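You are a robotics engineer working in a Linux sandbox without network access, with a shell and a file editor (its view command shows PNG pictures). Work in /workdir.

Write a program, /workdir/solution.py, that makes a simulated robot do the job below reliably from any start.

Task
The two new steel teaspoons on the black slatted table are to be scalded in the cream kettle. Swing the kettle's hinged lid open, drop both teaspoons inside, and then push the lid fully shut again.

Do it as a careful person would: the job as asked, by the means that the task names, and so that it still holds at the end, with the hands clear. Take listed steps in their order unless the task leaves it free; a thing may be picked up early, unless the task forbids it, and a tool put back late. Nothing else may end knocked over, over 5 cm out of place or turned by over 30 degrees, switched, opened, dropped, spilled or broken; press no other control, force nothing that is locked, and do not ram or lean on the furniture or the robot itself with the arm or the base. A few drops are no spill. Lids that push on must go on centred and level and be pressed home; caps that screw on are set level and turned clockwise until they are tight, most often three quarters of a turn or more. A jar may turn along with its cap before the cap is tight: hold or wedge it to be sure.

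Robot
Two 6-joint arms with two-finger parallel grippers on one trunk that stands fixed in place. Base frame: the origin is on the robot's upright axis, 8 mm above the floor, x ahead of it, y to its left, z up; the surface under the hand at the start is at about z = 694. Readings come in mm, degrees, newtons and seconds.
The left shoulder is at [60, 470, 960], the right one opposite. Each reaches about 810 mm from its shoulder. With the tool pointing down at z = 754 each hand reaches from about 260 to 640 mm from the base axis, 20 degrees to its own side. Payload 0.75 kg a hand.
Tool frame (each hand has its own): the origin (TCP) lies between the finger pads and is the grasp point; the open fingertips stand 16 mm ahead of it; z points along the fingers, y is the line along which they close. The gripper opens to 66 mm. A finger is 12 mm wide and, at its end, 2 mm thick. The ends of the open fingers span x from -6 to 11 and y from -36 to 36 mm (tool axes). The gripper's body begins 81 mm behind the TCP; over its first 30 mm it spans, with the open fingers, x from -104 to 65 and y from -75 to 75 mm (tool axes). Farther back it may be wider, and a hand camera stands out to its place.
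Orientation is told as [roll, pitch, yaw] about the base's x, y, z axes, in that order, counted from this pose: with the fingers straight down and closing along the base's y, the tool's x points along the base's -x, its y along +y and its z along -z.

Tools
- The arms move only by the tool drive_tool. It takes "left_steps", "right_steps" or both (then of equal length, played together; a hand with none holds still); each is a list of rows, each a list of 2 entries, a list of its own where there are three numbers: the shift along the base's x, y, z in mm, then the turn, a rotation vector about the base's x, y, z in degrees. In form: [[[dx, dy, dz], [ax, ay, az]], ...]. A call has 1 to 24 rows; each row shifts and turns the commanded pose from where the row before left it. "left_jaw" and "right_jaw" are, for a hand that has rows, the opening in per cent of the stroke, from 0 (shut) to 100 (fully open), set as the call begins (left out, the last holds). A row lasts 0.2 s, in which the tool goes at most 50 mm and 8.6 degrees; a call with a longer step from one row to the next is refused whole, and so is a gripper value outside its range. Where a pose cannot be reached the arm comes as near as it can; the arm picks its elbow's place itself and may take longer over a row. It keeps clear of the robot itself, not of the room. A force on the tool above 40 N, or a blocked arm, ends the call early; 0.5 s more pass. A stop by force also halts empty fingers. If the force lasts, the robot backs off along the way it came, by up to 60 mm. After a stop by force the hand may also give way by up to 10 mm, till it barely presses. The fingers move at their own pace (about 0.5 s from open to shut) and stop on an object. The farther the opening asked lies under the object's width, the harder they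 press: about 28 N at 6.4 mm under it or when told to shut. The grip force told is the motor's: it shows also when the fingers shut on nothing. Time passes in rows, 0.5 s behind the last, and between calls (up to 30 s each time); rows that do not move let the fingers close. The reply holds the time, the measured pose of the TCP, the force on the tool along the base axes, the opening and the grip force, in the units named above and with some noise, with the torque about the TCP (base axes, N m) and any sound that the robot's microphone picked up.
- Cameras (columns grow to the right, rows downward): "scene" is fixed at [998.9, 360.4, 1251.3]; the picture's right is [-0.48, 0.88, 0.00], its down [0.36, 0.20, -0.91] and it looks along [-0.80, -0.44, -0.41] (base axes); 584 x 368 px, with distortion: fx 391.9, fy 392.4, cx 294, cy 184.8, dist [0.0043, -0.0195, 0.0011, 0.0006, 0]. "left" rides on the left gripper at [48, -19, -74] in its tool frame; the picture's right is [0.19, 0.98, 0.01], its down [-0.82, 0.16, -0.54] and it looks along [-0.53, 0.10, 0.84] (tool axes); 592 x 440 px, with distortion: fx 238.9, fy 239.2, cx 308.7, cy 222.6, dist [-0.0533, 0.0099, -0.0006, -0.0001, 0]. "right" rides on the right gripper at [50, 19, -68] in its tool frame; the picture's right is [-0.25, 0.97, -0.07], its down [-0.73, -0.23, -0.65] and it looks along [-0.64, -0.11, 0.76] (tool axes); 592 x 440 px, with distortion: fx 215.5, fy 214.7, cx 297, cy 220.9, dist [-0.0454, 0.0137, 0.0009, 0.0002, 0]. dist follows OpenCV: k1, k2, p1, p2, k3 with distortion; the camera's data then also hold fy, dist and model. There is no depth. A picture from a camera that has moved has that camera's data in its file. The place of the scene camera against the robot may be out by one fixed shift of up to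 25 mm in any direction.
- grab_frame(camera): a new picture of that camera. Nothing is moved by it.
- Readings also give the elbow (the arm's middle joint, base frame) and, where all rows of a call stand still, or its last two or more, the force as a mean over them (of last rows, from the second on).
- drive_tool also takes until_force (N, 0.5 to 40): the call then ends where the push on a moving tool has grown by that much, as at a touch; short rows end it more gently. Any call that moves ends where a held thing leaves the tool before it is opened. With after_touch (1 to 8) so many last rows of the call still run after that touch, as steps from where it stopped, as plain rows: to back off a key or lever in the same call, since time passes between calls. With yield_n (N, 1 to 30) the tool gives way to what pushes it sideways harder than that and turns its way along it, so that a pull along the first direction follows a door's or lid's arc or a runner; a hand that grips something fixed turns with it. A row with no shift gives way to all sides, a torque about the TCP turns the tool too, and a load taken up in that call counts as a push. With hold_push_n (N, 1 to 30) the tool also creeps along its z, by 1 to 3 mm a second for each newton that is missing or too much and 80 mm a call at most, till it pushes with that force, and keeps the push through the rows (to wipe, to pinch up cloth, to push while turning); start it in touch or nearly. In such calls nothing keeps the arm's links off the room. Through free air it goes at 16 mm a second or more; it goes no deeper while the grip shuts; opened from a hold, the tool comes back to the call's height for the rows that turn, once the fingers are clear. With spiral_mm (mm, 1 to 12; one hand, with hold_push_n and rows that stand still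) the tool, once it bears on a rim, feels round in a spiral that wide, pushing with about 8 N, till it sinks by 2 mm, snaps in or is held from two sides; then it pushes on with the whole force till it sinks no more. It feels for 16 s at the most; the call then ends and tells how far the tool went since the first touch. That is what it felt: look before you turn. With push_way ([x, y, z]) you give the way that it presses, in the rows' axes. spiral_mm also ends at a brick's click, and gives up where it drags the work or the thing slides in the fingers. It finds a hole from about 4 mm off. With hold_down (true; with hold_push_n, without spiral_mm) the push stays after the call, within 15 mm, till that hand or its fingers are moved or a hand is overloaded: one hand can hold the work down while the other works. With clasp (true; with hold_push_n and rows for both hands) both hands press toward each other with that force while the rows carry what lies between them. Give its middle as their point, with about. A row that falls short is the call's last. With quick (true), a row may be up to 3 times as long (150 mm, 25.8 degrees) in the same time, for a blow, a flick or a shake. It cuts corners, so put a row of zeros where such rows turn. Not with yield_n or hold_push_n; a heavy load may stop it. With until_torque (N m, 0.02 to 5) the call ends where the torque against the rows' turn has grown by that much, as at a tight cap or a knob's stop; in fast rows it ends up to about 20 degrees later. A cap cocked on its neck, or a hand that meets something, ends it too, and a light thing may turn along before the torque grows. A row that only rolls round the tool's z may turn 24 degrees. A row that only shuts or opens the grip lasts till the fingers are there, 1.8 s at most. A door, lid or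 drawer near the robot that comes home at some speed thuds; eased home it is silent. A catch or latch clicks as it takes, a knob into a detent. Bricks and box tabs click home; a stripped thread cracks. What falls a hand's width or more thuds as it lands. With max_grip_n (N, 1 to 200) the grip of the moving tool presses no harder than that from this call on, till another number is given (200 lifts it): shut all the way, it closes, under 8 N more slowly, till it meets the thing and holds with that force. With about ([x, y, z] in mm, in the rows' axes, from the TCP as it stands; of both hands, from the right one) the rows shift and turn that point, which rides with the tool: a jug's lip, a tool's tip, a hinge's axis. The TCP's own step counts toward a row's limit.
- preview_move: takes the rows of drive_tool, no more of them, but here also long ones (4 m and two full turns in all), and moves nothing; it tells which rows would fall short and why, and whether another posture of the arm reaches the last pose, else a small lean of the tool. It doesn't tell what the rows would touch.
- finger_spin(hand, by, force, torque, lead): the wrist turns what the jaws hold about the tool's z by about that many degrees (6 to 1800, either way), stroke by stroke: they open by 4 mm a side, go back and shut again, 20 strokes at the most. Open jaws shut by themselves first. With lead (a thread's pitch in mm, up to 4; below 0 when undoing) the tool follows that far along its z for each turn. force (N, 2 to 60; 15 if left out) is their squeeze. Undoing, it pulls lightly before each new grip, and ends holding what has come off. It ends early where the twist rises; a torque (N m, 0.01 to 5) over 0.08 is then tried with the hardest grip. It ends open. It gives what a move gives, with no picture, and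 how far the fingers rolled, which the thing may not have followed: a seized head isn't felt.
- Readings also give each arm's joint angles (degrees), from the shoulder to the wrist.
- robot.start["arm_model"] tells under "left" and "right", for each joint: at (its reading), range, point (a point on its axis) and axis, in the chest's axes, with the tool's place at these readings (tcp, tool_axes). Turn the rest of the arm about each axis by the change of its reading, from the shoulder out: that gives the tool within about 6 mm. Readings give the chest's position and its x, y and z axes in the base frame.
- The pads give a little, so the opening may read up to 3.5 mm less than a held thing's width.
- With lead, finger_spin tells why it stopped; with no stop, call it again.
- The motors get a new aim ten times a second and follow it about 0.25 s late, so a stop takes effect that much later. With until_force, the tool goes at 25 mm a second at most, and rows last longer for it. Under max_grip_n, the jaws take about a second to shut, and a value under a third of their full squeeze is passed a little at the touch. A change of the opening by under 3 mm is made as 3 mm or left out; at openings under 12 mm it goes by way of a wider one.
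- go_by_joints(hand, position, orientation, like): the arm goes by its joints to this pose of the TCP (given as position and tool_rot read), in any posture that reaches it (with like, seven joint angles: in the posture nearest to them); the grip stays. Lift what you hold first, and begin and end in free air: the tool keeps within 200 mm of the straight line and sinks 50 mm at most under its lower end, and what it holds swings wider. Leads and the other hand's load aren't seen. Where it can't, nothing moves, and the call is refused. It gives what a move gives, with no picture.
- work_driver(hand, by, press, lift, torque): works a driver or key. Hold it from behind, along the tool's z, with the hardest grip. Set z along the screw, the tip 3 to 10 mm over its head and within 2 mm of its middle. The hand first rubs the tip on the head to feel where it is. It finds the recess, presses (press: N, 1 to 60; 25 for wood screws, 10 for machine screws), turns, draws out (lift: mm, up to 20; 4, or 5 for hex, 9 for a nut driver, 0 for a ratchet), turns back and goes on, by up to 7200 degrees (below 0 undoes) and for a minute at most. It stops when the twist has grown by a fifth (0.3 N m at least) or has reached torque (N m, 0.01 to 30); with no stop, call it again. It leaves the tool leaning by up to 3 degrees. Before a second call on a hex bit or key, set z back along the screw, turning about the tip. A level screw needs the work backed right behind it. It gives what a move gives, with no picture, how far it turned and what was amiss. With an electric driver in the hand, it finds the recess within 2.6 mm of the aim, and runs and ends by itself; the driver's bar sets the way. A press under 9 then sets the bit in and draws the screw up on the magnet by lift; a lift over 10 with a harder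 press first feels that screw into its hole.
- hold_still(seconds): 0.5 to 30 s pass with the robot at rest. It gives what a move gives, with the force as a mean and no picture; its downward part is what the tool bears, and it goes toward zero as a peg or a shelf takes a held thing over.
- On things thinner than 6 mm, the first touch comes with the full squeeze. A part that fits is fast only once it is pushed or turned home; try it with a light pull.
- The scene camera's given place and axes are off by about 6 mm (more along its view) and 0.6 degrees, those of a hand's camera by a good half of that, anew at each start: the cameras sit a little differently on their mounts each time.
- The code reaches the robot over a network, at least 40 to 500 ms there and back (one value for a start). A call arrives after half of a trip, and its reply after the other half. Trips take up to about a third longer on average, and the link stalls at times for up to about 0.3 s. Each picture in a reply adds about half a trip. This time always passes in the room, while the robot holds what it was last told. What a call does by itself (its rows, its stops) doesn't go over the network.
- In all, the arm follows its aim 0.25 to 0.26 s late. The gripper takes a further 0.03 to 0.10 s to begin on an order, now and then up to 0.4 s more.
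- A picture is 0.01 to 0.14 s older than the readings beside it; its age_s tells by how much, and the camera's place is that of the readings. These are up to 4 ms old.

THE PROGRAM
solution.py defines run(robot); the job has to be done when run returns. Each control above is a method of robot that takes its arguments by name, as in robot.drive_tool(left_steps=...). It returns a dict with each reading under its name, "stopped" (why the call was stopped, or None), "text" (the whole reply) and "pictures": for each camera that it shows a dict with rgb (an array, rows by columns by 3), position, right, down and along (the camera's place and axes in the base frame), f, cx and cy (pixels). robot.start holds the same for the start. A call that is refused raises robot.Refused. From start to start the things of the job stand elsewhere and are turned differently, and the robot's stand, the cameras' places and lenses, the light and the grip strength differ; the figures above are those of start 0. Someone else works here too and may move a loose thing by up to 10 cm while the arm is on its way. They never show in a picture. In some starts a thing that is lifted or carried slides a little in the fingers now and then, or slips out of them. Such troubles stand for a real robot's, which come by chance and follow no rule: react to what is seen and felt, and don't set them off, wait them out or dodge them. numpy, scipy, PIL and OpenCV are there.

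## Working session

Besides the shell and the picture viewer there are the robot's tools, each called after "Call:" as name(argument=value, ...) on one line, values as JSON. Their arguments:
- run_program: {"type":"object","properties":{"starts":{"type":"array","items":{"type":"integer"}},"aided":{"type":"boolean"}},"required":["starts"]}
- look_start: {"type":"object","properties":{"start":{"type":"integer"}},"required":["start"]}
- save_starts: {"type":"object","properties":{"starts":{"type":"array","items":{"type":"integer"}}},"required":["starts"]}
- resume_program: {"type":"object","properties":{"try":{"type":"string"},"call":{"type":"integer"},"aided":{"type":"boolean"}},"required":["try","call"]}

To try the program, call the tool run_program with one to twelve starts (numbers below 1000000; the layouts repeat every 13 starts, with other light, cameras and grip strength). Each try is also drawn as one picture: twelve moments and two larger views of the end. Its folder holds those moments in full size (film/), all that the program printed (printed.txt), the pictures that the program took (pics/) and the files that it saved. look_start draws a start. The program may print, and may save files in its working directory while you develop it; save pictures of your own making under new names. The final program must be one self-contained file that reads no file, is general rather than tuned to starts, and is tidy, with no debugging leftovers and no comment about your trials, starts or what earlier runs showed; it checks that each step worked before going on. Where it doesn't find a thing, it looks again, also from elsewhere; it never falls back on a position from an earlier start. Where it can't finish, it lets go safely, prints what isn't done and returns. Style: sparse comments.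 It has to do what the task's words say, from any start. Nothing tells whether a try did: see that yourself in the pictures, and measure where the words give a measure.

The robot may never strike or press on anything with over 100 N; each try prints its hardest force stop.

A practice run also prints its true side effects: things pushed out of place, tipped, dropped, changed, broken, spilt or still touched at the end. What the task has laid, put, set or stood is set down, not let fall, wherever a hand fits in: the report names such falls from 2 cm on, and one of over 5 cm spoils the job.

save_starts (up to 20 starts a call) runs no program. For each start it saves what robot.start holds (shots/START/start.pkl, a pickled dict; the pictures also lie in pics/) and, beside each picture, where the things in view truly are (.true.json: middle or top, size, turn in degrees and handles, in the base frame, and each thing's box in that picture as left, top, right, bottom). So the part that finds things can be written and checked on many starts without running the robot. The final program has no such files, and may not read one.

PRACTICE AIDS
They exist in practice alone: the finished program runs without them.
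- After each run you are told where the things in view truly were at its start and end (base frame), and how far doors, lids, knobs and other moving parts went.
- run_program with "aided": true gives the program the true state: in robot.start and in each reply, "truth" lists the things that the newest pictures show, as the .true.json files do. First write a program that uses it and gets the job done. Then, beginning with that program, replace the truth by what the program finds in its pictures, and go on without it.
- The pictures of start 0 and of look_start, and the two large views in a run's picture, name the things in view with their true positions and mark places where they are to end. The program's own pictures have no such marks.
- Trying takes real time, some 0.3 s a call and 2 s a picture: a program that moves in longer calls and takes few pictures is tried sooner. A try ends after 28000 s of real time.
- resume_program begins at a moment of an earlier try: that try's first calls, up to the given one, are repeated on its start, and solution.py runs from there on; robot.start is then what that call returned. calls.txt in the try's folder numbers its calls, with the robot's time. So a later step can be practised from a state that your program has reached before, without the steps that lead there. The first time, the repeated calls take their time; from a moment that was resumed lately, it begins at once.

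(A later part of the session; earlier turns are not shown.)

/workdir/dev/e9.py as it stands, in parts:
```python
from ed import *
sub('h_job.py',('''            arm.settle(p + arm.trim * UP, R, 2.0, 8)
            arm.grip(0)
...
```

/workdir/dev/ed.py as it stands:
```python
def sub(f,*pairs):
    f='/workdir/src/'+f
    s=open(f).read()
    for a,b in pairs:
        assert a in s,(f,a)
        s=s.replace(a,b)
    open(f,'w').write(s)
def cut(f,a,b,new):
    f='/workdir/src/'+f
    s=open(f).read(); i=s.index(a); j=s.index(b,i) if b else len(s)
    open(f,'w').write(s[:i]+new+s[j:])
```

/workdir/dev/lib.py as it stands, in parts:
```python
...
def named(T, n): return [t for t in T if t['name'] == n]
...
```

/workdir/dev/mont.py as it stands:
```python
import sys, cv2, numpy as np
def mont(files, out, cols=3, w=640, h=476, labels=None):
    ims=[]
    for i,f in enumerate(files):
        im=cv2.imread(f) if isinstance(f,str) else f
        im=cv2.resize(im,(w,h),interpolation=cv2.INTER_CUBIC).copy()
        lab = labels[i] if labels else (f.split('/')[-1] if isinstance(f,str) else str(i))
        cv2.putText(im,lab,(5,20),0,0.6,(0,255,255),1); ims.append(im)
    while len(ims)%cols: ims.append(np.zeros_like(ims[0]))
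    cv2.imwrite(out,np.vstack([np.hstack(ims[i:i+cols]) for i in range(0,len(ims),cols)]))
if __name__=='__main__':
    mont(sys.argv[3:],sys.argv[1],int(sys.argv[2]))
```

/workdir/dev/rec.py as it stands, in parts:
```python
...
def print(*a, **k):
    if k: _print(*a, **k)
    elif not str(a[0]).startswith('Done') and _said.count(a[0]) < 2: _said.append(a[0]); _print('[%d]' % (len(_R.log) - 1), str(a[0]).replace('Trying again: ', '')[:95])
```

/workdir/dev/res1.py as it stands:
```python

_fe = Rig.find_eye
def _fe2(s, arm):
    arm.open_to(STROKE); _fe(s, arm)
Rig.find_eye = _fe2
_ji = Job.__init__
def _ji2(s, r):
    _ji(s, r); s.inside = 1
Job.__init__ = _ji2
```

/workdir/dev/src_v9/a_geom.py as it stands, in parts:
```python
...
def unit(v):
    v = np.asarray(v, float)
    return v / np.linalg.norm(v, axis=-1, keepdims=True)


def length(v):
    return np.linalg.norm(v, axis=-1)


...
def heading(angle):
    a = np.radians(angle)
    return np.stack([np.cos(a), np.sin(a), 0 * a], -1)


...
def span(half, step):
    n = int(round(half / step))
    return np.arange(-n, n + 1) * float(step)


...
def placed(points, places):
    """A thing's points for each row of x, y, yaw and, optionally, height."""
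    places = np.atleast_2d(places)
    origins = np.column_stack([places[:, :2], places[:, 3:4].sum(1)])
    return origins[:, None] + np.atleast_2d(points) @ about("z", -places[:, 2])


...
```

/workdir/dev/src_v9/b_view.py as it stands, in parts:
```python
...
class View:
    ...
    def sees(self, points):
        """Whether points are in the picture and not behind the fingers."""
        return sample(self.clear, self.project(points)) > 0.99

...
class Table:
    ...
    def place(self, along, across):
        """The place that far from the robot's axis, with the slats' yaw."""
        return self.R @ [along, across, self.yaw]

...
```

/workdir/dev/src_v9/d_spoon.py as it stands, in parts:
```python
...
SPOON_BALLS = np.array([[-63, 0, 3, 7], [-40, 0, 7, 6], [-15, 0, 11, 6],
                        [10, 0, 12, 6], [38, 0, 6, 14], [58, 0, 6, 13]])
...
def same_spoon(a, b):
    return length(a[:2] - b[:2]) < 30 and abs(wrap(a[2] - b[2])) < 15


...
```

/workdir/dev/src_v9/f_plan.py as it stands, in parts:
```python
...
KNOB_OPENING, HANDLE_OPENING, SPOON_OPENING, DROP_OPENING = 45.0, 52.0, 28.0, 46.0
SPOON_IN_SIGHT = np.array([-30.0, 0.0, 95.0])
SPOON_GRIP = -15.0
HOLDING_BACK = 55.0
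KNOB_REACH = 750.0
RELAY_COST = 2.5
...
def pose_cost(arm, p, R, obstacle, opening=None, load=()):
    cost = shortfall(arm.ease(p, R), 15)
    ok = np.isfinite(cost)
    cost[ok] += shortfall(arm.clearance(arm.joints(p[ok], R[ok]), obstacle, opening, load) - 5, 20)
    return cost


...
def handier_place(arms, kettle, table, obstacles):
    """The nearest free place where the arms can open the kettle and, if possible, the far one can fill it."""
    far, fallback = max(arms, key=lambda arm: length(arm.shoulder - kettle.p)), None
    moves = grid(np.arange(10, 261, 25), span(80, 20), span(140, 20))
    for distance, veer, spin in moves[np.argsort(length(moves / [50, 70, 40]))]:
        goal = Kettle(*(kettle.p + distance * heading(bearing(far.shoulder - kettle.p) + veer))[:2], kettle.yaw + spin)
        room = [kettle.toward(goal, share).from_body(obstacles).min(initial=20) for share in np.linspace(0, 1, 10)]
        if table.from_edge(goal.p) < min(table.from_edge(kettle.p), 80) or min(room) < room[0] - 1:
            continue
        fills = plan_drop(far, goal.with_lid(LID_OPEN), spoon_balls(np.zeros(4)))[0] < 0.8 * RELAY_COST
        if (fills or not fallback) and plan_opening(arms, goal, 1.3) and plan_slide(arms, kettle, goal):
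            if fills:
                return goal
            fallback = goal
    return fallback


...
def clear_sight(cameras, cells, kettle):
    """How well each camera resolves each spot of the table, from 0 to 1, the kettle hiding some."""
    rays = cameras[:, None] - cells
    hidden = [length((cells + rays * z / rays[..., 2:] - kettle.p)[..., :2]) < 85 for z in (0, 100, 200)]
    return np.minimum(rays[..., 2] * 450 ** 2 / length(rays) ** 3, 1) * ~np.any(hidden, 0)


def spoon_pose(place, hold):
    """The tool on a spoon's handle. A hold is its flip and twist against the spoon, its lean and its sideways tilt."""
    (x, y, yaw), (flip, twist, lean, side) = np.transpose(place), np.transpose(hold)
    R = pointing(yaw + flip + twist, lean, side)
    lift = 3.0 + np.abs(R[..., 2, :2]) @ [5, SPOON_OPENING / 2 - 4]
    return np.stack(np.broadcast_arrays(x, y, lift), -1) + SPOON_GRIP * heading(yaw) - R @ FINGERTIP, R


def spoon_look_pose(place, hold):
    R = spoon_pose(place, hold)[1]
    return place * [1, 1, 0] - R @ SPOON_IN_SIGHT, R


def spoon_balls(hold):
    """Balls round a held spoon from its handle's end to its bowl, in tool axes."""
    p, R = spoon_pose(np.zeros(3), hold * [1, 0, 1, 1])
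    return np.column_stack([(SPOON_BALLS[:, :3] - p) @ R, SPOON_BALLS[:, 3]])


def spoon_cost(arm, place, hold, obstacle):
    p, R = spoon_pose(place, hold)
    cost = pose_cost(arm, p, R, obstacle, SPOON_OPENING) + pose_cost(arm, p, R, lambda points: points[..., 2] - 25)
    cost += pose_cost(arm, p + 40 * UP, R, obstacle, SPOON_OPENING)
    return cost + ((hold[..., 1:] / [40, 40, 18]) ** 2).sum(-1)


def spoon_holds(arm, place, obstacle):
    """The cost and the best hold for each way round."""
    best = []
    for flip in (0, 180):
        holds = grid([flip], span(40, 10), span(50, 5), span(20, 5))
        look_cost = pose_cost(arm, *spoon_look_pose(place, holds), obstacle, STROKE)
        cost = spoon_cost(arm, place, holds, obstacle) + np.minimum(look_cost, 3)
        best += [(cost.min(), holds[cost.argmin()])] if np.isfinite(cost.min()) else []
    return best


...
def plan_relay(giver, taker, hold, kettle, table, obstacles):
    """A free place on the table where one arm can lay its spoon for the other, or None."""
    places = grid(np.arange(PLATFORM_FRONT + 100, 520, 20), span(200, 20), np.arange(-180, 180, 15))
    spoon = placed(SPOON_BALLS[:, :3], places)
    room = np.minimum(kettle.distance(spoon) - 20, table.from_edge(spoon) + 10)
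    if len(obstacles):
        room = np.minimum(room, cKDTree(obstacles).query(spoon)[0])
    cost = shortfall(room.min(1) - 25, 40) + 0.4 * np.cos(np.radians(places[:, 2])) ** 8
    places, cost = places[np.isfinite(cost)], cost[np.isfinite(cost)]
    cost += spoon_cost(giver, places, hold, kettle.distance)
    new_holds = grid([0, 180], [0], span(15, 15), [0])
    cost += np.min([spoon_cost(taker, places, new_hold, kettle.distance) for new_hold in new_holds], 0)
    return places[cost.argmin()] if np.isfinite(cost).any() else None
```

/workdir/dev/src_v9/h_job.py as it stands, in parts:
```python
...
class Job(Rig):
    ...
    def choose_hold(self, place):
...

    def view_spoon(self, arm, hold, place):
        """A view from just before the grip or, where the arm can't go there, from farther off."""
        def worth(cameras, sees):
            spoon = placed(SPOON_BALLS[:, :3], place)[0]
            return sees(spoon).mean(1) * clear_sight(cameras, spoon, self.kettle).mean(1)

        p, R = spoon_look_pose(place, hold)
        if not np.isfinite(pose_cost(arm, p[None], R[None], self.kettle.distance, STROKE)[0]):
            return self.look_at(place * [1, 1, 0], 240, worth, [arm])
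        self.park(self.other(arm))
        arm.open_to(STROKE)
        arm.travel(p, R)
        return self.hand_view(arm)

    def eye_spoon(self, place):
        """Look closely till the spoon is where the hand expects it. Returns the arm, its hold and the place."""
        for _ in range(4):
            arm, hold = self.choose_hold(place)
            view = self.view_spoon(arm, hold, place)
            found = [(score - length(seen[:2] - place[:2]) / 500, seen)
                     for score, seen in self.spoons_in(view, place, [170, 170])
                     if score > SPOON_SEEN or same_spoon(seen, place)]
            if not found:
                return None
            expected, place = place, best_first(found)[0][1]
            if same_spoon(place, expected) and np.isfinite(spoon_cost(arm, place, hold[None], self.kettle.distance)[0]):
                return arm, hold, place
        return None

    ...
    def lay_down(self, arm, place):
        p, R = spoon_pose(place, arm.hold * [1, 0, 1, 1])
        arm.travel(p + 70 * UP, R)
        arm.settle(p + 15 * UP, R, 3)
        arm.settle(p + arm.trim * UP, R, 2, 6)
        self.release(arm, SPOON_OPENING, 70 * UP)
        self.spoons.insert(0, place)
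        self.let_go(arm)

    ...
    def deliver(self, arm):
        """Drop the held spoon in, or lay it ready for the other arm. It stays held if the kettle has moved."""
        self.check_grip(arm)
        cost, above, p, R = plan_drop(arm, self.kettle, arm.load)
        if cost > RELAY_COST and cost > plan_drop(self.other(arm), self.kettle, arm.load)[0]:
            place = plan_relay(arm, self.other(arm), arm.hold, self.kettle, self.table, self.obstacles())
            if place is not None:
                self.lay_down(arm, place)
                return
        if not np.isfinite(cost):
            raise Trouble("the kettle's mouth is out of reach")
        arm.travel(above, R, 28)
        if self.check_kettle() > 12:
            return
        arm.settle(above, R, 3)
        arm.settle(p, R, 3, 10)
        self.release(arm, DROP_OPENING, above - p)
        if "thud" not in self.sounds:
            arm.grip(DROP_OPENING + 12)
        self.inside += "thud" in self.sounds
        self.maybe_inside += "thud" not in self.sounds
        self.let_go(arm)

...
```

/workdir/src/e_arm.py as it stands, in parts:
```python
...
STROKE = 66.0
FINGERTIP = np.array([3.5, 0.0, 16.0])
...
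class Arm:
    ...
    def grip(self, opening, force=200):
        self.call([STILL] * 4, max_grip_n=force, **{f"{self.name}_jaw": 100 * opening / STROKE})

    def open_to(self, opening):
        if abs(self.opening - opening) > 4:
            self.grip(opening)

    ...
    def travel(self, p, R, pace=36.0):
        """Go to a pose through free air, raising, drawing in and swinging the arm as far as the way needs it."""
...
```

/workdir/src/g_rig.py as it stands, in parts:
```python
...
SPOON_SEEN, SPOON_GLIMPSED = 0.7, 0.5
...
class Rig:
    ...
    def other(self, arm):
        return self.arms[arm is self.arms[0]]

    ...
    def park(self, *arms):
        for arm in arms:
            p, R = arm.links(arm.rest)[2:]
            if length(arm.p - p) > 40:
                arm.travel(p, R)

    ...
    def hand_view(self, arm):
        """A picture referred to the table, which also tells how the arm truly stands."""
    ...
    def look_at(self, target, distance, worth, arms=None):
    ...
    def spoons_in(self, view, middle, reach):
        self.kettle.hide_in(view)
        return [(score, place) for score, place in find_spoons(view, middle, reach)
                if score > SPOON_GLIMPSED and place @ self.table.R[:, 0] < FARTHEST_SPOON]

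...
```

View /workdir/dev/m1.png

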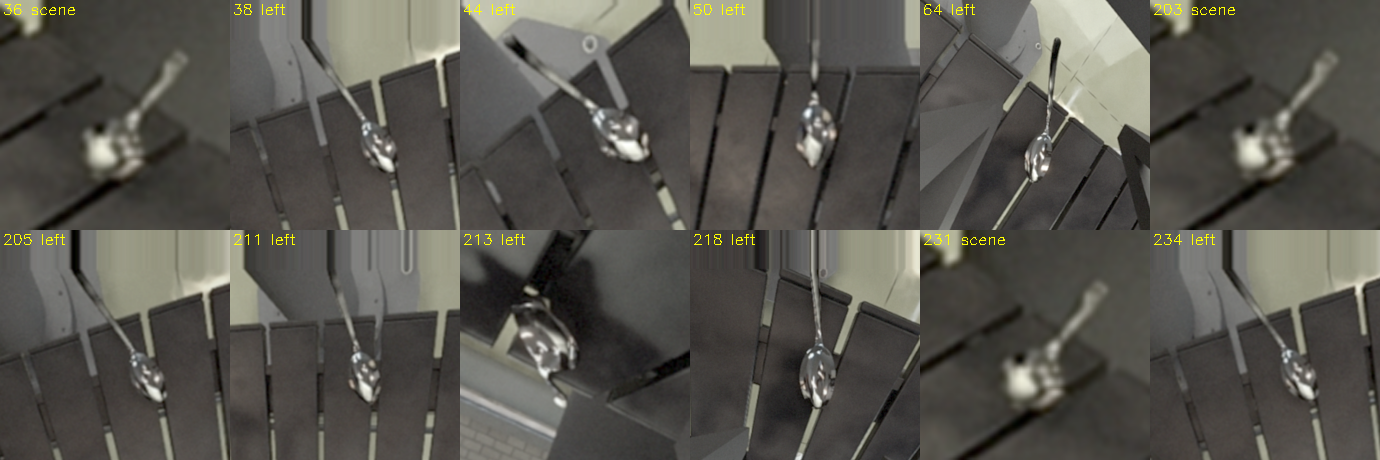

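```bash
cd /workdir/dev && cat > e94.py <<'E'
from ed import *
sub('f_plan.py',
('''SPOON_GRIP = -15.0
''','''SPOON_GRIP = -15.0
UNTWISTED = np.array([1, 0, 1, 1, 1])
'''),
('spoon_balls(np.zeros(4))','spoon_balls(np.zeros(5))'),
('''    """The tool on a spoon's handle. A hold is its flip and twist against the spoon, its lean and its sideways tilt."""
    (x, y, yaw), (flip, twist, lean, side) = np.transpose(place), np.transpose(hold)
''','''    """The tool on a spoon's handle.

    A hold is its flip and twist against the spoon, its lean, its sideways tilt and its shift toward the bowl.
    """
    (x, y, yaw), (flip, twist, lean, side, shift) = np.transpose(place), np.transpose(hold)
'''),
('+ SPOON_GRIP * heading(yaw)','+ (SPOON_GRIP + shift)[..., None] * heading(yaw)'),
('''    return np.stack(np.broadcast_arrays(x, y, lift), -1) + (SPOON_GRIP + shift)[..., None] * heading(yaw) - R @ FINGERTIP, R
''','''    tips = np.stack(np.broadcast_arrays(x, y, lift), -1) + (SPOON_GRIP + shift)[..., None] * heading(yaw)
    return tips - R @ FINGERTIP, R
'''),
('hold * [1, 0, 1, 1]','hold * UNTWISTED'),
('[40, 40, 18]','[40, 40, 18, 20]'),
('span(50, 5), span(20, 5))','span(50, 5), span(20, 5), [0, 24])'),
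('span(15, 15), [0])','span(15, 15), [0], [0])'))
sub('h_job.py',('arm.hold * [1, 0, 1, 1]','arm.hold * UNTWISTED'))
cut('h_job.py','    def view_spoon(','            expected, place = place','''    def spoon_views(self, arm, hold, place):
        """A view from just before the grip, where the arm can go there, and then one from farther above."""
        def worth(cameras, sees):
            spoon = placed(SPOON_BALLS[:, :3], place)[0]
            return sees(spoon).mean(1) * clear_sight(cameras, spoon, self.kettle).mean(1)

        p, R = spoon_look_pose(place, hold)
        if np.isfinite(pose_cost(arm, p[None], R[None], self.kettle.distance, STROKE)[0]):
            self.park(self.other(arm))
            arm.open_to(STROKE)
            arm.travel(p, R)
            yield self.hand_view(arm)
        yield self.look_at(place * [1, 1, 0], 240, worth, [arm])

    def eye_spoon(self, place):
        """Look closely till the spoon is where the hand expects it. Returns the arm, its hold and the place."""
        for _ in range(4):
            arm, hold = self.choose_hold(place)
            for view in self.spoon_views(arm, hold, place):
                found = [(score - length(seen[:2] - place[:2]) / 500, seen)
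                         for score, seen in self.spoons_in(view, place, [170, 170])
                         if score > SPOON_SEEN or same_spoon(seen, place)]
                if found:
                    break
            else:
                return None
''')
sub('h_job.py',('''            return sees(spoon).mean(1) * clear_sight(cameras, spoon, self.kettle).mean(1)
''','''            steepness = unit(cameras - spoon.mean(0))[:, 2]
            return sees(spoon).mean(1) * clear_sight(cameras, spoon, self.kettle).mean(1) * steepness
'''))
E
python e94.py; python style.py; ./mk.sh dev/dbg.py dev/res1.py
```

```text
unused ['run']
```

Call:
resume_program(try="047_start319", call=249, aided=true)

```text
start 319: the program ran to its end; ended at 1200 s after 146 calls; force stops 0; side effects: none; picture: runs/050_start319/film.png
truly, at the start (base frame, mm): kettle lid middle [401.0, -64.0, 910.0], turned to -0.0 degrees (shut 0.0, open 82.0); teaspoon middle [297.0, 100.0, 719.0], turned -11.0 degrees; kettle middle [375.0, -54.0, 809.0], turned 160.0 degrees; teaspoon middle [419.0, 200.0, 719.0], turned -106.0 degrees; kettle switch middle [385.0, 45.0, 733.0], turned to -0.0 degrees (shut 0.0, open 14.0)
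truly, at the end (base frame, mm): kettle lid middle [399.0, -68.0, 910.0], turned to -0.0 degrees (shut 0.0, open 82.0); kettle middle [373.0, -57.0, 809.0], turned 159.0 degrees; paper cup middle [379.0, -671.0, 768.0], turned -67.0 degrees
truly, parts that move: kettle lid turns from 0 (shut) to 82 (open) degrees: -0 at the start, -0 to 82 on the way, -0 at the end; kettle switch turns from 0 (shut) to 14 (open) degrees: -0 at the start, -0 to -0 on the way, 0 at the end
```

```bash
cd /workdir/dev && grep "spoons\|pick\|survey\|deliver\|settle" ../runs/050_start319/trace.txt | sed 's/  */ /g; s/\[(\[.*//; s/\[ /[/g' | cut -c1-110 | sed -n '8,32p'; python - <<'E'
import pickle
log=pickle.load(open('/workdir/runs/050_start319/log.pkl','rb'))
print([(i,o['heard']) for i,(n,k,o) in enumerate(log) if o.get('heard')])
E
```

```text
[53] survey ([226.3 168.7 12.8] [525.9 17.9 2.5] [529.6 -330.7 2.8])
[64] spoons left ((0.68 [323.4 181.2 -178.2]) (0.41 [277.5 169.7 -157.8]) (0.37 [390.3 176.3 -173.5]) (0.36 [3
[66] spoons left ((0.59 [377.2 70.3 -9.5]) (0.58 [388.6 123.5 -175. ]) (0.57 [396.3 178.2 -175.5]) (0.53 [225.
[66] > pick left [0. 10. -25. 10. 24.] [225.7 162.8 21.5]
[69] settle left off [-0.7 0.9 -0.3] F [-7.5 7.6 5.8] w 28.1
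[70] settle left off [-0.2 0.1 1.2] F [-6.3 7.9 7.4] w 28.1
[72] > deliver left
[77] settle left off [-0.4 -0.2 -0.3] F [15.3 -12.7 -4.3] w 2.2
[79] settle left off [1.6 -0.6 0.2] F [-19.6 13.5 2.7] w 2.2
[90] spoons scene ((0.53 [562.8 -528.3 79.8]) (0.40 [596.7 -342.4 35. ]) (0.36 [485.8 -245.4 8.2]) (0.35 [585.
[93] spoons left ((0.67 [522.9 16.5 3.8]) (0.60 [530.7 -38.4 7. ]) (0.59 [653.5 79.4 -178.2]) (0.54 [489.1 67.
[96] spoons right ((0.86 [710. 283.9 -155.8]) (0.70 [711.5 389.4 -156. ]) (0.65 [704.3 272.4 30.5]) (0.54 [611
[99] spoons left ((0.89 [709.1 274.2 -167.2]) (0.63 [701.1 386.5 -149. ]) (0.54 [680.9 301.7 -167.5]) (0.52 [6
[102] spoons right ((0.59 [487.9 -283. -177. ]) (0.53 [486.1 -389.5 177.5]) (0.48 [273. -332.1 -9.2]) (0.42 [6
[104] spoons right ((0.68 [515.1 -329.1 3. ]) (0.62 [517.5 -219. 173.2]) (0.57 [375. -276.3 -8.8]) (0.56 [515.
[107] spoons left ((0.58 [490.1 236.8 -178. ]) (0.58 [520.1 296.4 172.2]) (0.48 [499.2 347.1 -177.5]) (0.45 [5
[107] survey ()
[117] settle right off [0.8 1.3 -0.4] F [-1.9 -5.2 -2.7] w 45.1
[121] settle right off [0.1 0.1 -0. ] F [-2.8 -15.2 3.9] w 45.1
[(82, 'thud'), (133, 'click')]
```

```bash
cd /workdir/dev && python ver.py '050_*'; python - <<'E'
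from lib import *
log=pickle.load(open('/workdir/runs/050_start319/log.pkl','rb'))
for i in range(77,90):
    n,k,o=log[i]
    print(i,n,k.get('left_jaw'),o.get('left_position'),o.get('left_tool_rot'),o.get('left_gripper_width'),o.get('heard'),[(t['centre'],t['tilt']) for t in named(o.get('truth') or [],'teaspoon')])
E
```

```text
050_start319 tilt 0 F 29 in 2 last outside 81 of 147 80:drop(2.2) 82:thud 133:click
77 drive_tool None [424.7, -37.6, 1013.8] [58.6, -70.6, -176.6] 2.2 None [([416.0, -52.0, 1003.0], 69)]
78 drive_tool None [422.6, -34.4, 952.9] [59.0, -70.5, -176.8] 2.2 None [([414.0, -49.0, 943.0], 69)]
79 drive_tool None [426.8, -37.9, 953.7] [59.5, -70.7, -177.4] 2.2 None [([418.0, -53.0, 944.0], 69)]
80 drive_tool 69.6969696969697 [426.1, -38.0, 952.9] [59.0, -70.5, -177.1] 46.2 None [([415.0, -37.0, 929.0], 49)]
81 drive_tool 87.87878787878788 [426.1, -38.0, 952.8] [59.0, -70.5, -177.1] 58.3 None [([407.0, -31.0, 924.0], 60)]
82 drive_tool 69.6969696969697 [426.1, -38.0, 952.8] [59.0, -70.5, -177.1] 46.2 thud [([398.0, -62.0, 733.0], 6)]
83 drive_tool None [429.8, -41.2, 1013.9] [59.6, -70.4, -177.3] 46.2 None [([398.0, -62.0, 733.0], 3)]
84 drive_tool None [441.1, 329.2, 1090.5] [-16.8, -3.9, -8.3] 46.2 None [([398.0, -62.0, 733.0], 3)]
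85 drive_tool None [330.2, 539.3, 1142.7] [0.2, -20.5, 71.0] 46.2 None [([398.0, -62.0, 733.0], 3)]
86 grab_frame None None None None None [([398.0, -62.0, 733.0], 3)]
87 drive_tool None [329.8, 539.6, 1142.8] [0.3, -20.5, 71.1] 46.2 None [([398.0, -62.0, 733.0], 3)]
88 grab_frame None None None None None [([398.0, -62.0, 733.0], 3), ([417.0, -70.0, 737.0], 19)]
89 drive_tool None [329.8, 539.6, 1142.8] [0.3, -20.5, 71.1] 46.2 None [([398.0, -62.0, 733.0], 3), ([417.0, -70.0, 737.0], 19)]
```

```bash
cd /workdir/dev && cat > e95.py <<'E'
from ed import *
sub('f_plan.py',('[40, 40, 18, 20]','[40, 40, 18, 16]'))
sub('h_job.py',('''        if "thud" not in self.sounds:
            arm.grip(DROP_OPENING + 12)
''','''        for jiggle in (12, -16, 12, 0):
            if "thud" not in self.sounds:
                arm.grip(DROP_OPENING + jiggle)
'''))
E
python e95.py; python style.py; ./mk.sh dev/dbg.py
```

```text
unused ['run']
```

Call:
run_program(starts=[316,319,320,323,2011,2012,2013,2014,2015,2018,2020,2022], aided=true)

```text
start 316: the program ran to its end; ended at 628 s after 247 calls; force stops 0; side effects: none; picture: runs/051_start316/film.png
truly, at the start (base frame, mm): kettle lid middle [496.0, -257.0, 899.0], turned to -0.0 degrees (shut 0.0, open 82.0); teaspoon middle [365.0, 91.0, 707.0], turned -18.0 degrees; kettle middle [493.0, -229.0, 798.0], turned 97.0 degrees; teaspoon middle [452.0, 241.0, 707.0], turned 119.0 degrees
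truly, at the end (base frame, mm): kettle lid middle [523.0, -223.0, 899.0], turned to -0.0 degrees (shut 0.0, open 82.0); kettle middle [520.0, -196.0, 798.0], turned 99.0 degrees; teaspoon middle [535.0, -233.0, 722.0], turned 57.0 degrees; paper cup middle [391.0, -663.0, 756.0], turned -108.0 degrees
truly, parts that move: kettle lid turns from 0 (shut) to 82 (open) degrees: -0 at the start, -0 to 82 on the way, -0 at the end; kettle switch turns from 0 (shut) to 14 (open) degrees: -0 at the start, -0 to -0 on the way, 0 at the end
[49] the kettle has moved

start 319: the program ran to its end; ended at 471 s after 178 calls; force stops 0; side effects: none; picture: runs/051_start319/film.png
truly, at the start (base frame, mm): kettle lid middle [401.0, -64.0, 910.0], turned to -0.0 degrees (shut 0.0, open 82.0); teaspoon middle [297.0, 100.0, 719.0], turned -11.0 degrees; kettle middle [375.0, -54.0, 809.0], turned 160.0 degrees; teaspoon middle [419.0, 200.0, 719.0], turned -106.0 degrees; kettle switch middle [385.0, 45.0, 733.0], turned to -0.0 degrees (shut 0.0, open 14.0)
truly, at the end (base frame, mm): kettle lid middle [402.0, -64.0, 910.0], turned to -0.0 degrees (shut 0.0, open 82.0); kettle middle [376.0, -53.0, 809.0], turned 159.0 degrees; teaspoon middle [426.0, -40.0, 792.0], turned 65.0 degrees; paper cup middle [379.0, -671.0, 768.0], turned -67.0 degrees
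truly, parts that move: kettle lid turns from 0 (shut) to 82 (open) degrees: -0 at the start, -0 to 82 on the way, -0 at the end; kettle switch turns from 0 (shut) to 14 (open) degrees: -0 at the start, -0 to -0 on the way, 0 at the end

start 320: the program ran to its end; ended at 447 s after 184 calls; force stops 0; side effects: none; picture: runs/051_start320/film.png
truly, at the start (base frame, mm): kettle lid middle [544.0, -94.0, 893.0], turned to -0.0 degrees (shut 0.0, open 82.0); teaspoon middle [391.0, 62.0, 701.0], turned -35.0 degrees; kettle middle [530.0, -118.0, 792.0], turned -118.0 degrees; teaspoon middle [431.0, 274.0, 701.0], turned 73.0 degrees; paper cup middle [490.0, -551.0, 750.0], turned -88.0 degrees
truly, at the end (base frame, mm): kettle lid middle [544.0, -95.0, 893.0], turned to -0.0 degrees (shut 0.0, open 82.0); kettle middle [530.0, -120.0, 792.0], turned -119.0 degrees; paper cup middle [490.0, -551.0, 750.0], turned -88.0 degrees
truly, parts that move: kettle lid turns from 0 (shut) to 82 (open) degrees: -0 at the start, -0 to 82 on the way, -0 at the end; kettle switch turns from 0 (shut) to 14 (open) degrees: -0 at the start, -0 to -0 on the way, 0 at the end

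start 323: the program ran to its end; ended at 708 s after 261 calls; force stops 0; side effects: none; picture: runs/051_start323/film.png
truly, at the start (base frame, mm): kettle lid middle [418.0, -245.0, 910.0], turned to -0.0 degrees (shut 0.0, open 82.0); teaspoon middle [388.0, 4.0, 718.0], turned 156.0 degrees; kettle middle [390.0, -247.0, 809.0], turned -176.0 degrees; teaspoon middle [508.0, 23.0, 718.0], turned -98.0 degrees; kettle switch middle [360.0, -152.0, 733.0], turned to -0.0 degrees (shut 0.0, open 14.0)
truly, at the end (base frame, mm): kettle lid middle [414.0, -244.0, 910.0], turned to -0.0 degrees (shut 0.0, open 82.0); teaspoon middle [417.0, -226.0, 733.0], turned 1.0 degrees; kettle middle [386.0, -245.0, 809.0], turned -178.0 degrees; paper cup middle [465.0, -685.0, 767.0], turned -73.0 degrees
truly, parts that move: kettle lid turns from 0 (shut) to 82 (open) degrees: -0 at the start, -0 to 82 on the way, -0 at the end; kettle switch turns from 0 (shut) to 14 (open) degrees: -0 at the start, -0 to -0 on the way, 0 at the end

start 2011: the program ran to its end; ended at 451 s after 193 calls; force stops 0; side effects: none; picture: runs/051_start2011/film.png
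truly, at the start (base frame, mm): kettle lid middle [354.0, -170.0, 892.0], turned to -0.0 degrees (shut 0.0, open 82.0); teaspoon middle [399.0, 3.0, 700.0], turned 18.0 degrees; kettle middle [380.0, -179.0, 791.0], turned -18.0 degrees; teaspoon middle [376.0, 108.0, 700.0], turned -37.0 degrees; kettle switch middle [374.0, -278.0, 715.0], turned to -0.0 degrees (shut 0.0, open 14.0)
truly, at the end (base frame, mm): kettle lid middle [355.0, -168.0, 892.0], turned to -0.0 degrees (shut 0.0, open 82.0); kettle middle [382.0, -175.0, 791.0], turned -14.0 degrees; teaspoon middle [359.0, -162.0, 715.0], turned 128.0 degrees; paper cup middle [408.0, -679.0, 749.0], turned -45.0 degrees
truly, parts that move: kettle lid turns from 0 (shut) to 82 (open) degrees: -0 at the start, -0 to 82 on the way, -0 at the end; kettle switch turns from 0 (shut) to 14 (open) degrees: -0 at the start, -0 to -0 on the way, 0 at the end

start 2012: the program ran to its end; ended at 653 s after 255 calls; force stops 0; side effects: none; picture: runs/051_start2012/film.png
truly, at the start (base frame, mm): kettle lid middle [450.0, -201.0, 893.0], turned to -0.0 degrees (shut 0.0, open 82.0); teaspoon middle [370.0, 98.0, 701.0], turned 104.0 degrees; kettle middle [454.0, -174.0, 792.0], turned 82.0 degrees; teaspoon middle [421.0, 276.0, 701.0], turned -101.0 degrees; kettle switch middle [553.0, -163.0, 716.0], turned to -0.0 degrees (shut 0.0, open 14.0)
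truly, at the end (base frame, mm): kettle lid middle [447.0, -206.0, 893.0], turned to -0.0 degrees (shut 0.0, open 82.0); kettle middle [452.0, -178.0, 792.0], turned 81.0 degrees; paper cup middle [471.0, -645.0, 750.0], turned -94.0 degrees
truly, parts that move: kettle lid turns from 0 (shut) to 82 (open) degrees: -0 at the start, -0 to 82 on the way, -0 at the end; kettle switch turns from 0 (shut) to 14 (open) degrees: -0 at the start, -0 to -0 on the way, 0 at the end

start 2013: the program ran to its end; ended at 582 s after 237 calls; force stops 0; side effects: none; picture: runs/051_start2013/film.png
truly, at the start (base frame, mm): kettle lid middle [418.0, -246.0, 899.0], turned to -0.0 degrees (shut 0.0, open 82.0); teaspoon middle [388.0, 4.0, 707.0], turned 156.0 degrees; kettle middle [390.0, -247.0, 798.0], turned -176.0 degrees; teaspoon middle [508.0, 23.0, 707.0], turned -98.0 degrees; kettle switch middle [360.0, -152.0, 722.0], turned to -0.0 degrees (shut 0.0, open 14.0)
truly, at the end (base frame, mm): kettle lid middle [416.0, -243.0, 899.0], turned to -0.0 degrees (shut 0.0, open 82.0); kettle middle [388.0, -245.0, 798.0], turned -174.0 degrees; paper cup middle [464.0, -686.0, 756.0], turned -74.0 degrees
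truly, parts that move: kettle lid turns from 0 (shut) to 82 (open) degrees: -0 at the start, -0 to 82 on the way, -0 at the end; kettle switch turns from 0 (shut) to 14 (open) degrees: -0 at the start, -0 to -0 on the way, 0 at the end

start 2014: the program ran to its end; ended at 562 s after 227 calls; force stops 0; side effects: none; picture: runs/051_start2014/film.png
truly, at the start (base frame, mm): kettle lid middle [409.0, -189.0, 903.0], turned to -0.0 degrees (shut 0.0, open 82.0); teaspoon middle [392.0, 54.0, 711.0], turned -32.0 degrees; kettle middle [409.0, -217.0, 802.0], turned -89.0 degrees; teaspoon middle [353.0, 176.0, 711.0], turned 26.0 degrees; kettle switch middle [313.0, -242.0, 726.0], turned to -0.0 degrees (shut 0.0, open 14.0)
truly, at the end (base frame, mm): kettle lid middle [411.0, -186.0, 903.0], turned to -0.0 degrees (shut 0.0, open 82.0); teaspoon middle [414.0, -168.0, 733.0], turned -12.0 degrees; kettle middle [411.0, -214.0, 802.0], turned -87.0 degrees; teaspoon middle [416.0, -176.0, 725.0], turned -56.0 degrees
truly, parts that move: kettle lid turns from 0 (shut) to 82 (open) degrees: -0 at the start, -0 to 82 on the way, -0 at the end; kettle switch turns from 0 (shut) to 14 (open) degrees: -0 at the start, -0 to -0 on the way, 0 at the end
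[139] stopped in row 6 (left hand): the held thing left the tool

start 2015: the program ran to its end; ended at 703 s after 266 calls; force stops 0; side effects: none; picture: runs/051_start2015/film.png
truly, at the start (base frame, mm): kettle lid middle [456.0, -113.0, 909.0], turned to -0.0 degrees (shut 0.0, open 82.0); teaspoon middle [457.0, 121.0, 717.0], turned 3.0 degrees; kettle middle [441.0, -90.0, 808.0], turned 123.0 degrees; teaspoon middle [329.0, 269.0, 717.0], turned 35.0 degrees; paper cup middle [473.0, -597.0, 766.0], turned -87.0 degrees; kettle switch middle [509.0, -17.0, 732.0], turned to -0.0 degrees (shut 0.0, open 14.0)
truly, at the end (base frame, mm): kettle lid middle [446.0, -108.0, 909.0], turned to -0.0 degrees (shut 0.0, open 82.0); kettle middle [432.0, -84.0, 808.0], turned 122.0 degrees; paper cup middle [473.0, -597.0, 766.0], turned -87.0 degrees
truly, parts that move: kettle lid turns from 0 (shut) to 82 (open) degrees: -0 at the start, -0 to 82 on the way, -0 at the end; kettle switch turns from 0 (shut) to 14 (open) degrees: -0 at the start, -0 to -0 on the way, 0 at the end

start 2018: the program ran to its end; ended at 373 s after 169 calls; force stops 0; side effects: none; picture: runs/051_start2018/film.png
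truly, at the start (base frame, mm): kettle lid middle [485.0, -35.0, 906.0], turned to -0.0 degrees (shut 0.0, open 82.0); teaspoon middle [382.0, 187.0, 714.0], turned -56.0 degrees; kettle middle [478.0, -62.0, 805.0], turned -104.0 degrees; teaspoon middle [306.0, 234.0, 714.0], turned -86.0 degrees; kettle switch middle [378.0, -62.0, 729.0], turned to -0.0 degrees (shut 0.0, open 14.0)
truly, at the end (base frame, mm): kettle lid middle [487.0, -31.0, 906.0], turned to -0.0 degrees (shut 0.0, open 82.0); kettle middle [480.0, -58.0, 805.0], turned -104.0 degrees
truly, parts that move: kettle lid turns from 0 (shut) to 82 (open) degrees: -0 at the start, -0 to 82 on the way, -0 at the end; kettle switch turns from 0 (shut) to 14 (open) degrees: -0 at the start, -0 to -0 on the way, 0 at the end

start 2020: the program ran to its end; ended at 478 s after 196 calls; force stops 0; side effects: none; picture: runs/051_start2020/film.png
truly, at the start (base frame, mm): kettle lid middle [488.0, -12.0, 910.0], turned to -0.0 degrees (shut 0.0, open 82.0); teaspoon middle [318.0, 114.0, 718.0], turned -79.0 degrees; kettle middle [488.0, -40.0, 809.0], turned -90.0 degrees; teaspoon middle [382.0, 246.0, 718.0], turned -74.0 degrees; paper cup middle [488.0, -570.0, 767.0], turned -87.0 degrees
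truly, at the end (base frame, mm): kettle lid middle [488.0, -6.0, 910.0], turned to -0.0 degrees (shut 0.0, open 82.0); teaspoon middle [487.0, -17.0, 776.0], turned 55.0 degrees; kettle middle [487.0, -34.0, 809.0], turned -90.0 degrees; paper cup middle [488.0, -570.0, 767.0], turned -87.0 degrees
truly, parts that move: kettle lid turns from 0 (shut) to 82 (open) degrees: -0 at the start, -0 to 82 on the way, -0 at the end; kettle switch turns from 0 (shut) to 14 (open) degrees: -0 at the start, -0 to -0 on the way, 0 at the end
[102] stopped in row 6 (left hand): the held thing left the tool

start 2022: the program ran to its end; ended at 648 s after 239 calls; force stops 0; side effects: none; picture: runs/051_start2022/film.png
truly, at the start (base frame, mm): kettle lid middle [401.0, -64.0, 906.0], turned to -0.0 degrees (shut 0.0, open 82.0); teaspoon middle [297.0, 100.0, 714.0], turned -11.0 degrees; kettle middle [375.0, -54.0, 805.0], turned 160.0 degrees; teaspoon middle [419.0, 200.0, 714.0], turned -106.0 degrees; kettle switch middle [385.0, 45.0, 729.0], turned to -0.0 degrees (shut 0.0, open 14.0)
truly, at the end (base frame, mm): kettle lid middle [372.0, -115.0, 906.0], turned to -0.0 degrees (shut 0.0, open 82.0); kettle middle [345.0, -106.0, 805.0], turned 163.0 degrees; teaspoon middle [369.0, -113.0, 728.0], turned 64.0 degrees; paper cup middle [379.0, -671.0, 763.0], turned -67.0 degrees
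truly, parts that move: kettle lid turns from 0 (shut) to 82 (open) degrees: -0 at the start, -0 to 82 on the way, -0 at the end; kettle switch turns from 0 (shut) to 14 (open) degrees: -0 at the start, -0 to -0 on the way, 0 at the end
[59] the kettle has moved
```

```bash
cd /workdir/dev && python ver.py '051_*' | awk '{print $1,"tilt",$3,"F",$5,"in",$7, gsub(/thud/,""), gsub(/click/,"")}' | tr '\n' ';'; echo; grep -h "> pick" ../runs/051_*/trace.txt | grep -c " 24\.\] \["; cd /workdir && rm -rf dev/src_v10 && cp -r src dev/src_v10 && cat src/*.py > solution.py && python -m py_compile solution.py && grep -c -i "truth\|pickle\|imwrite" solution.py
```

```text
051_start2011 tilt 3 F 26 in 2 2 1;051_start2012 tilt 1 F 33 in 2 1 1;051_start2013 tilt 2 F 28 in 1 2 1;051_start2014 tilt 2 F 27 in 2 2 1;051_start2015 tilt 2 F 31 in 2 1 1;051_start2018 tilt 2 F 29 in 2 2 1;051_start2020 tilt 1 F 28 in 2 2 1;051_start2022 tilt 3 F 24 in 2 2 1;051_start316 tilt 1 F 34 in 2 2 1;051_start319 tilt 1 F 29 in 2 2 1;051_start320 tilt 1 F 31 in 2 2 1;051_start323 tilt 2 F 31 in 1 2 1;
0
0
```

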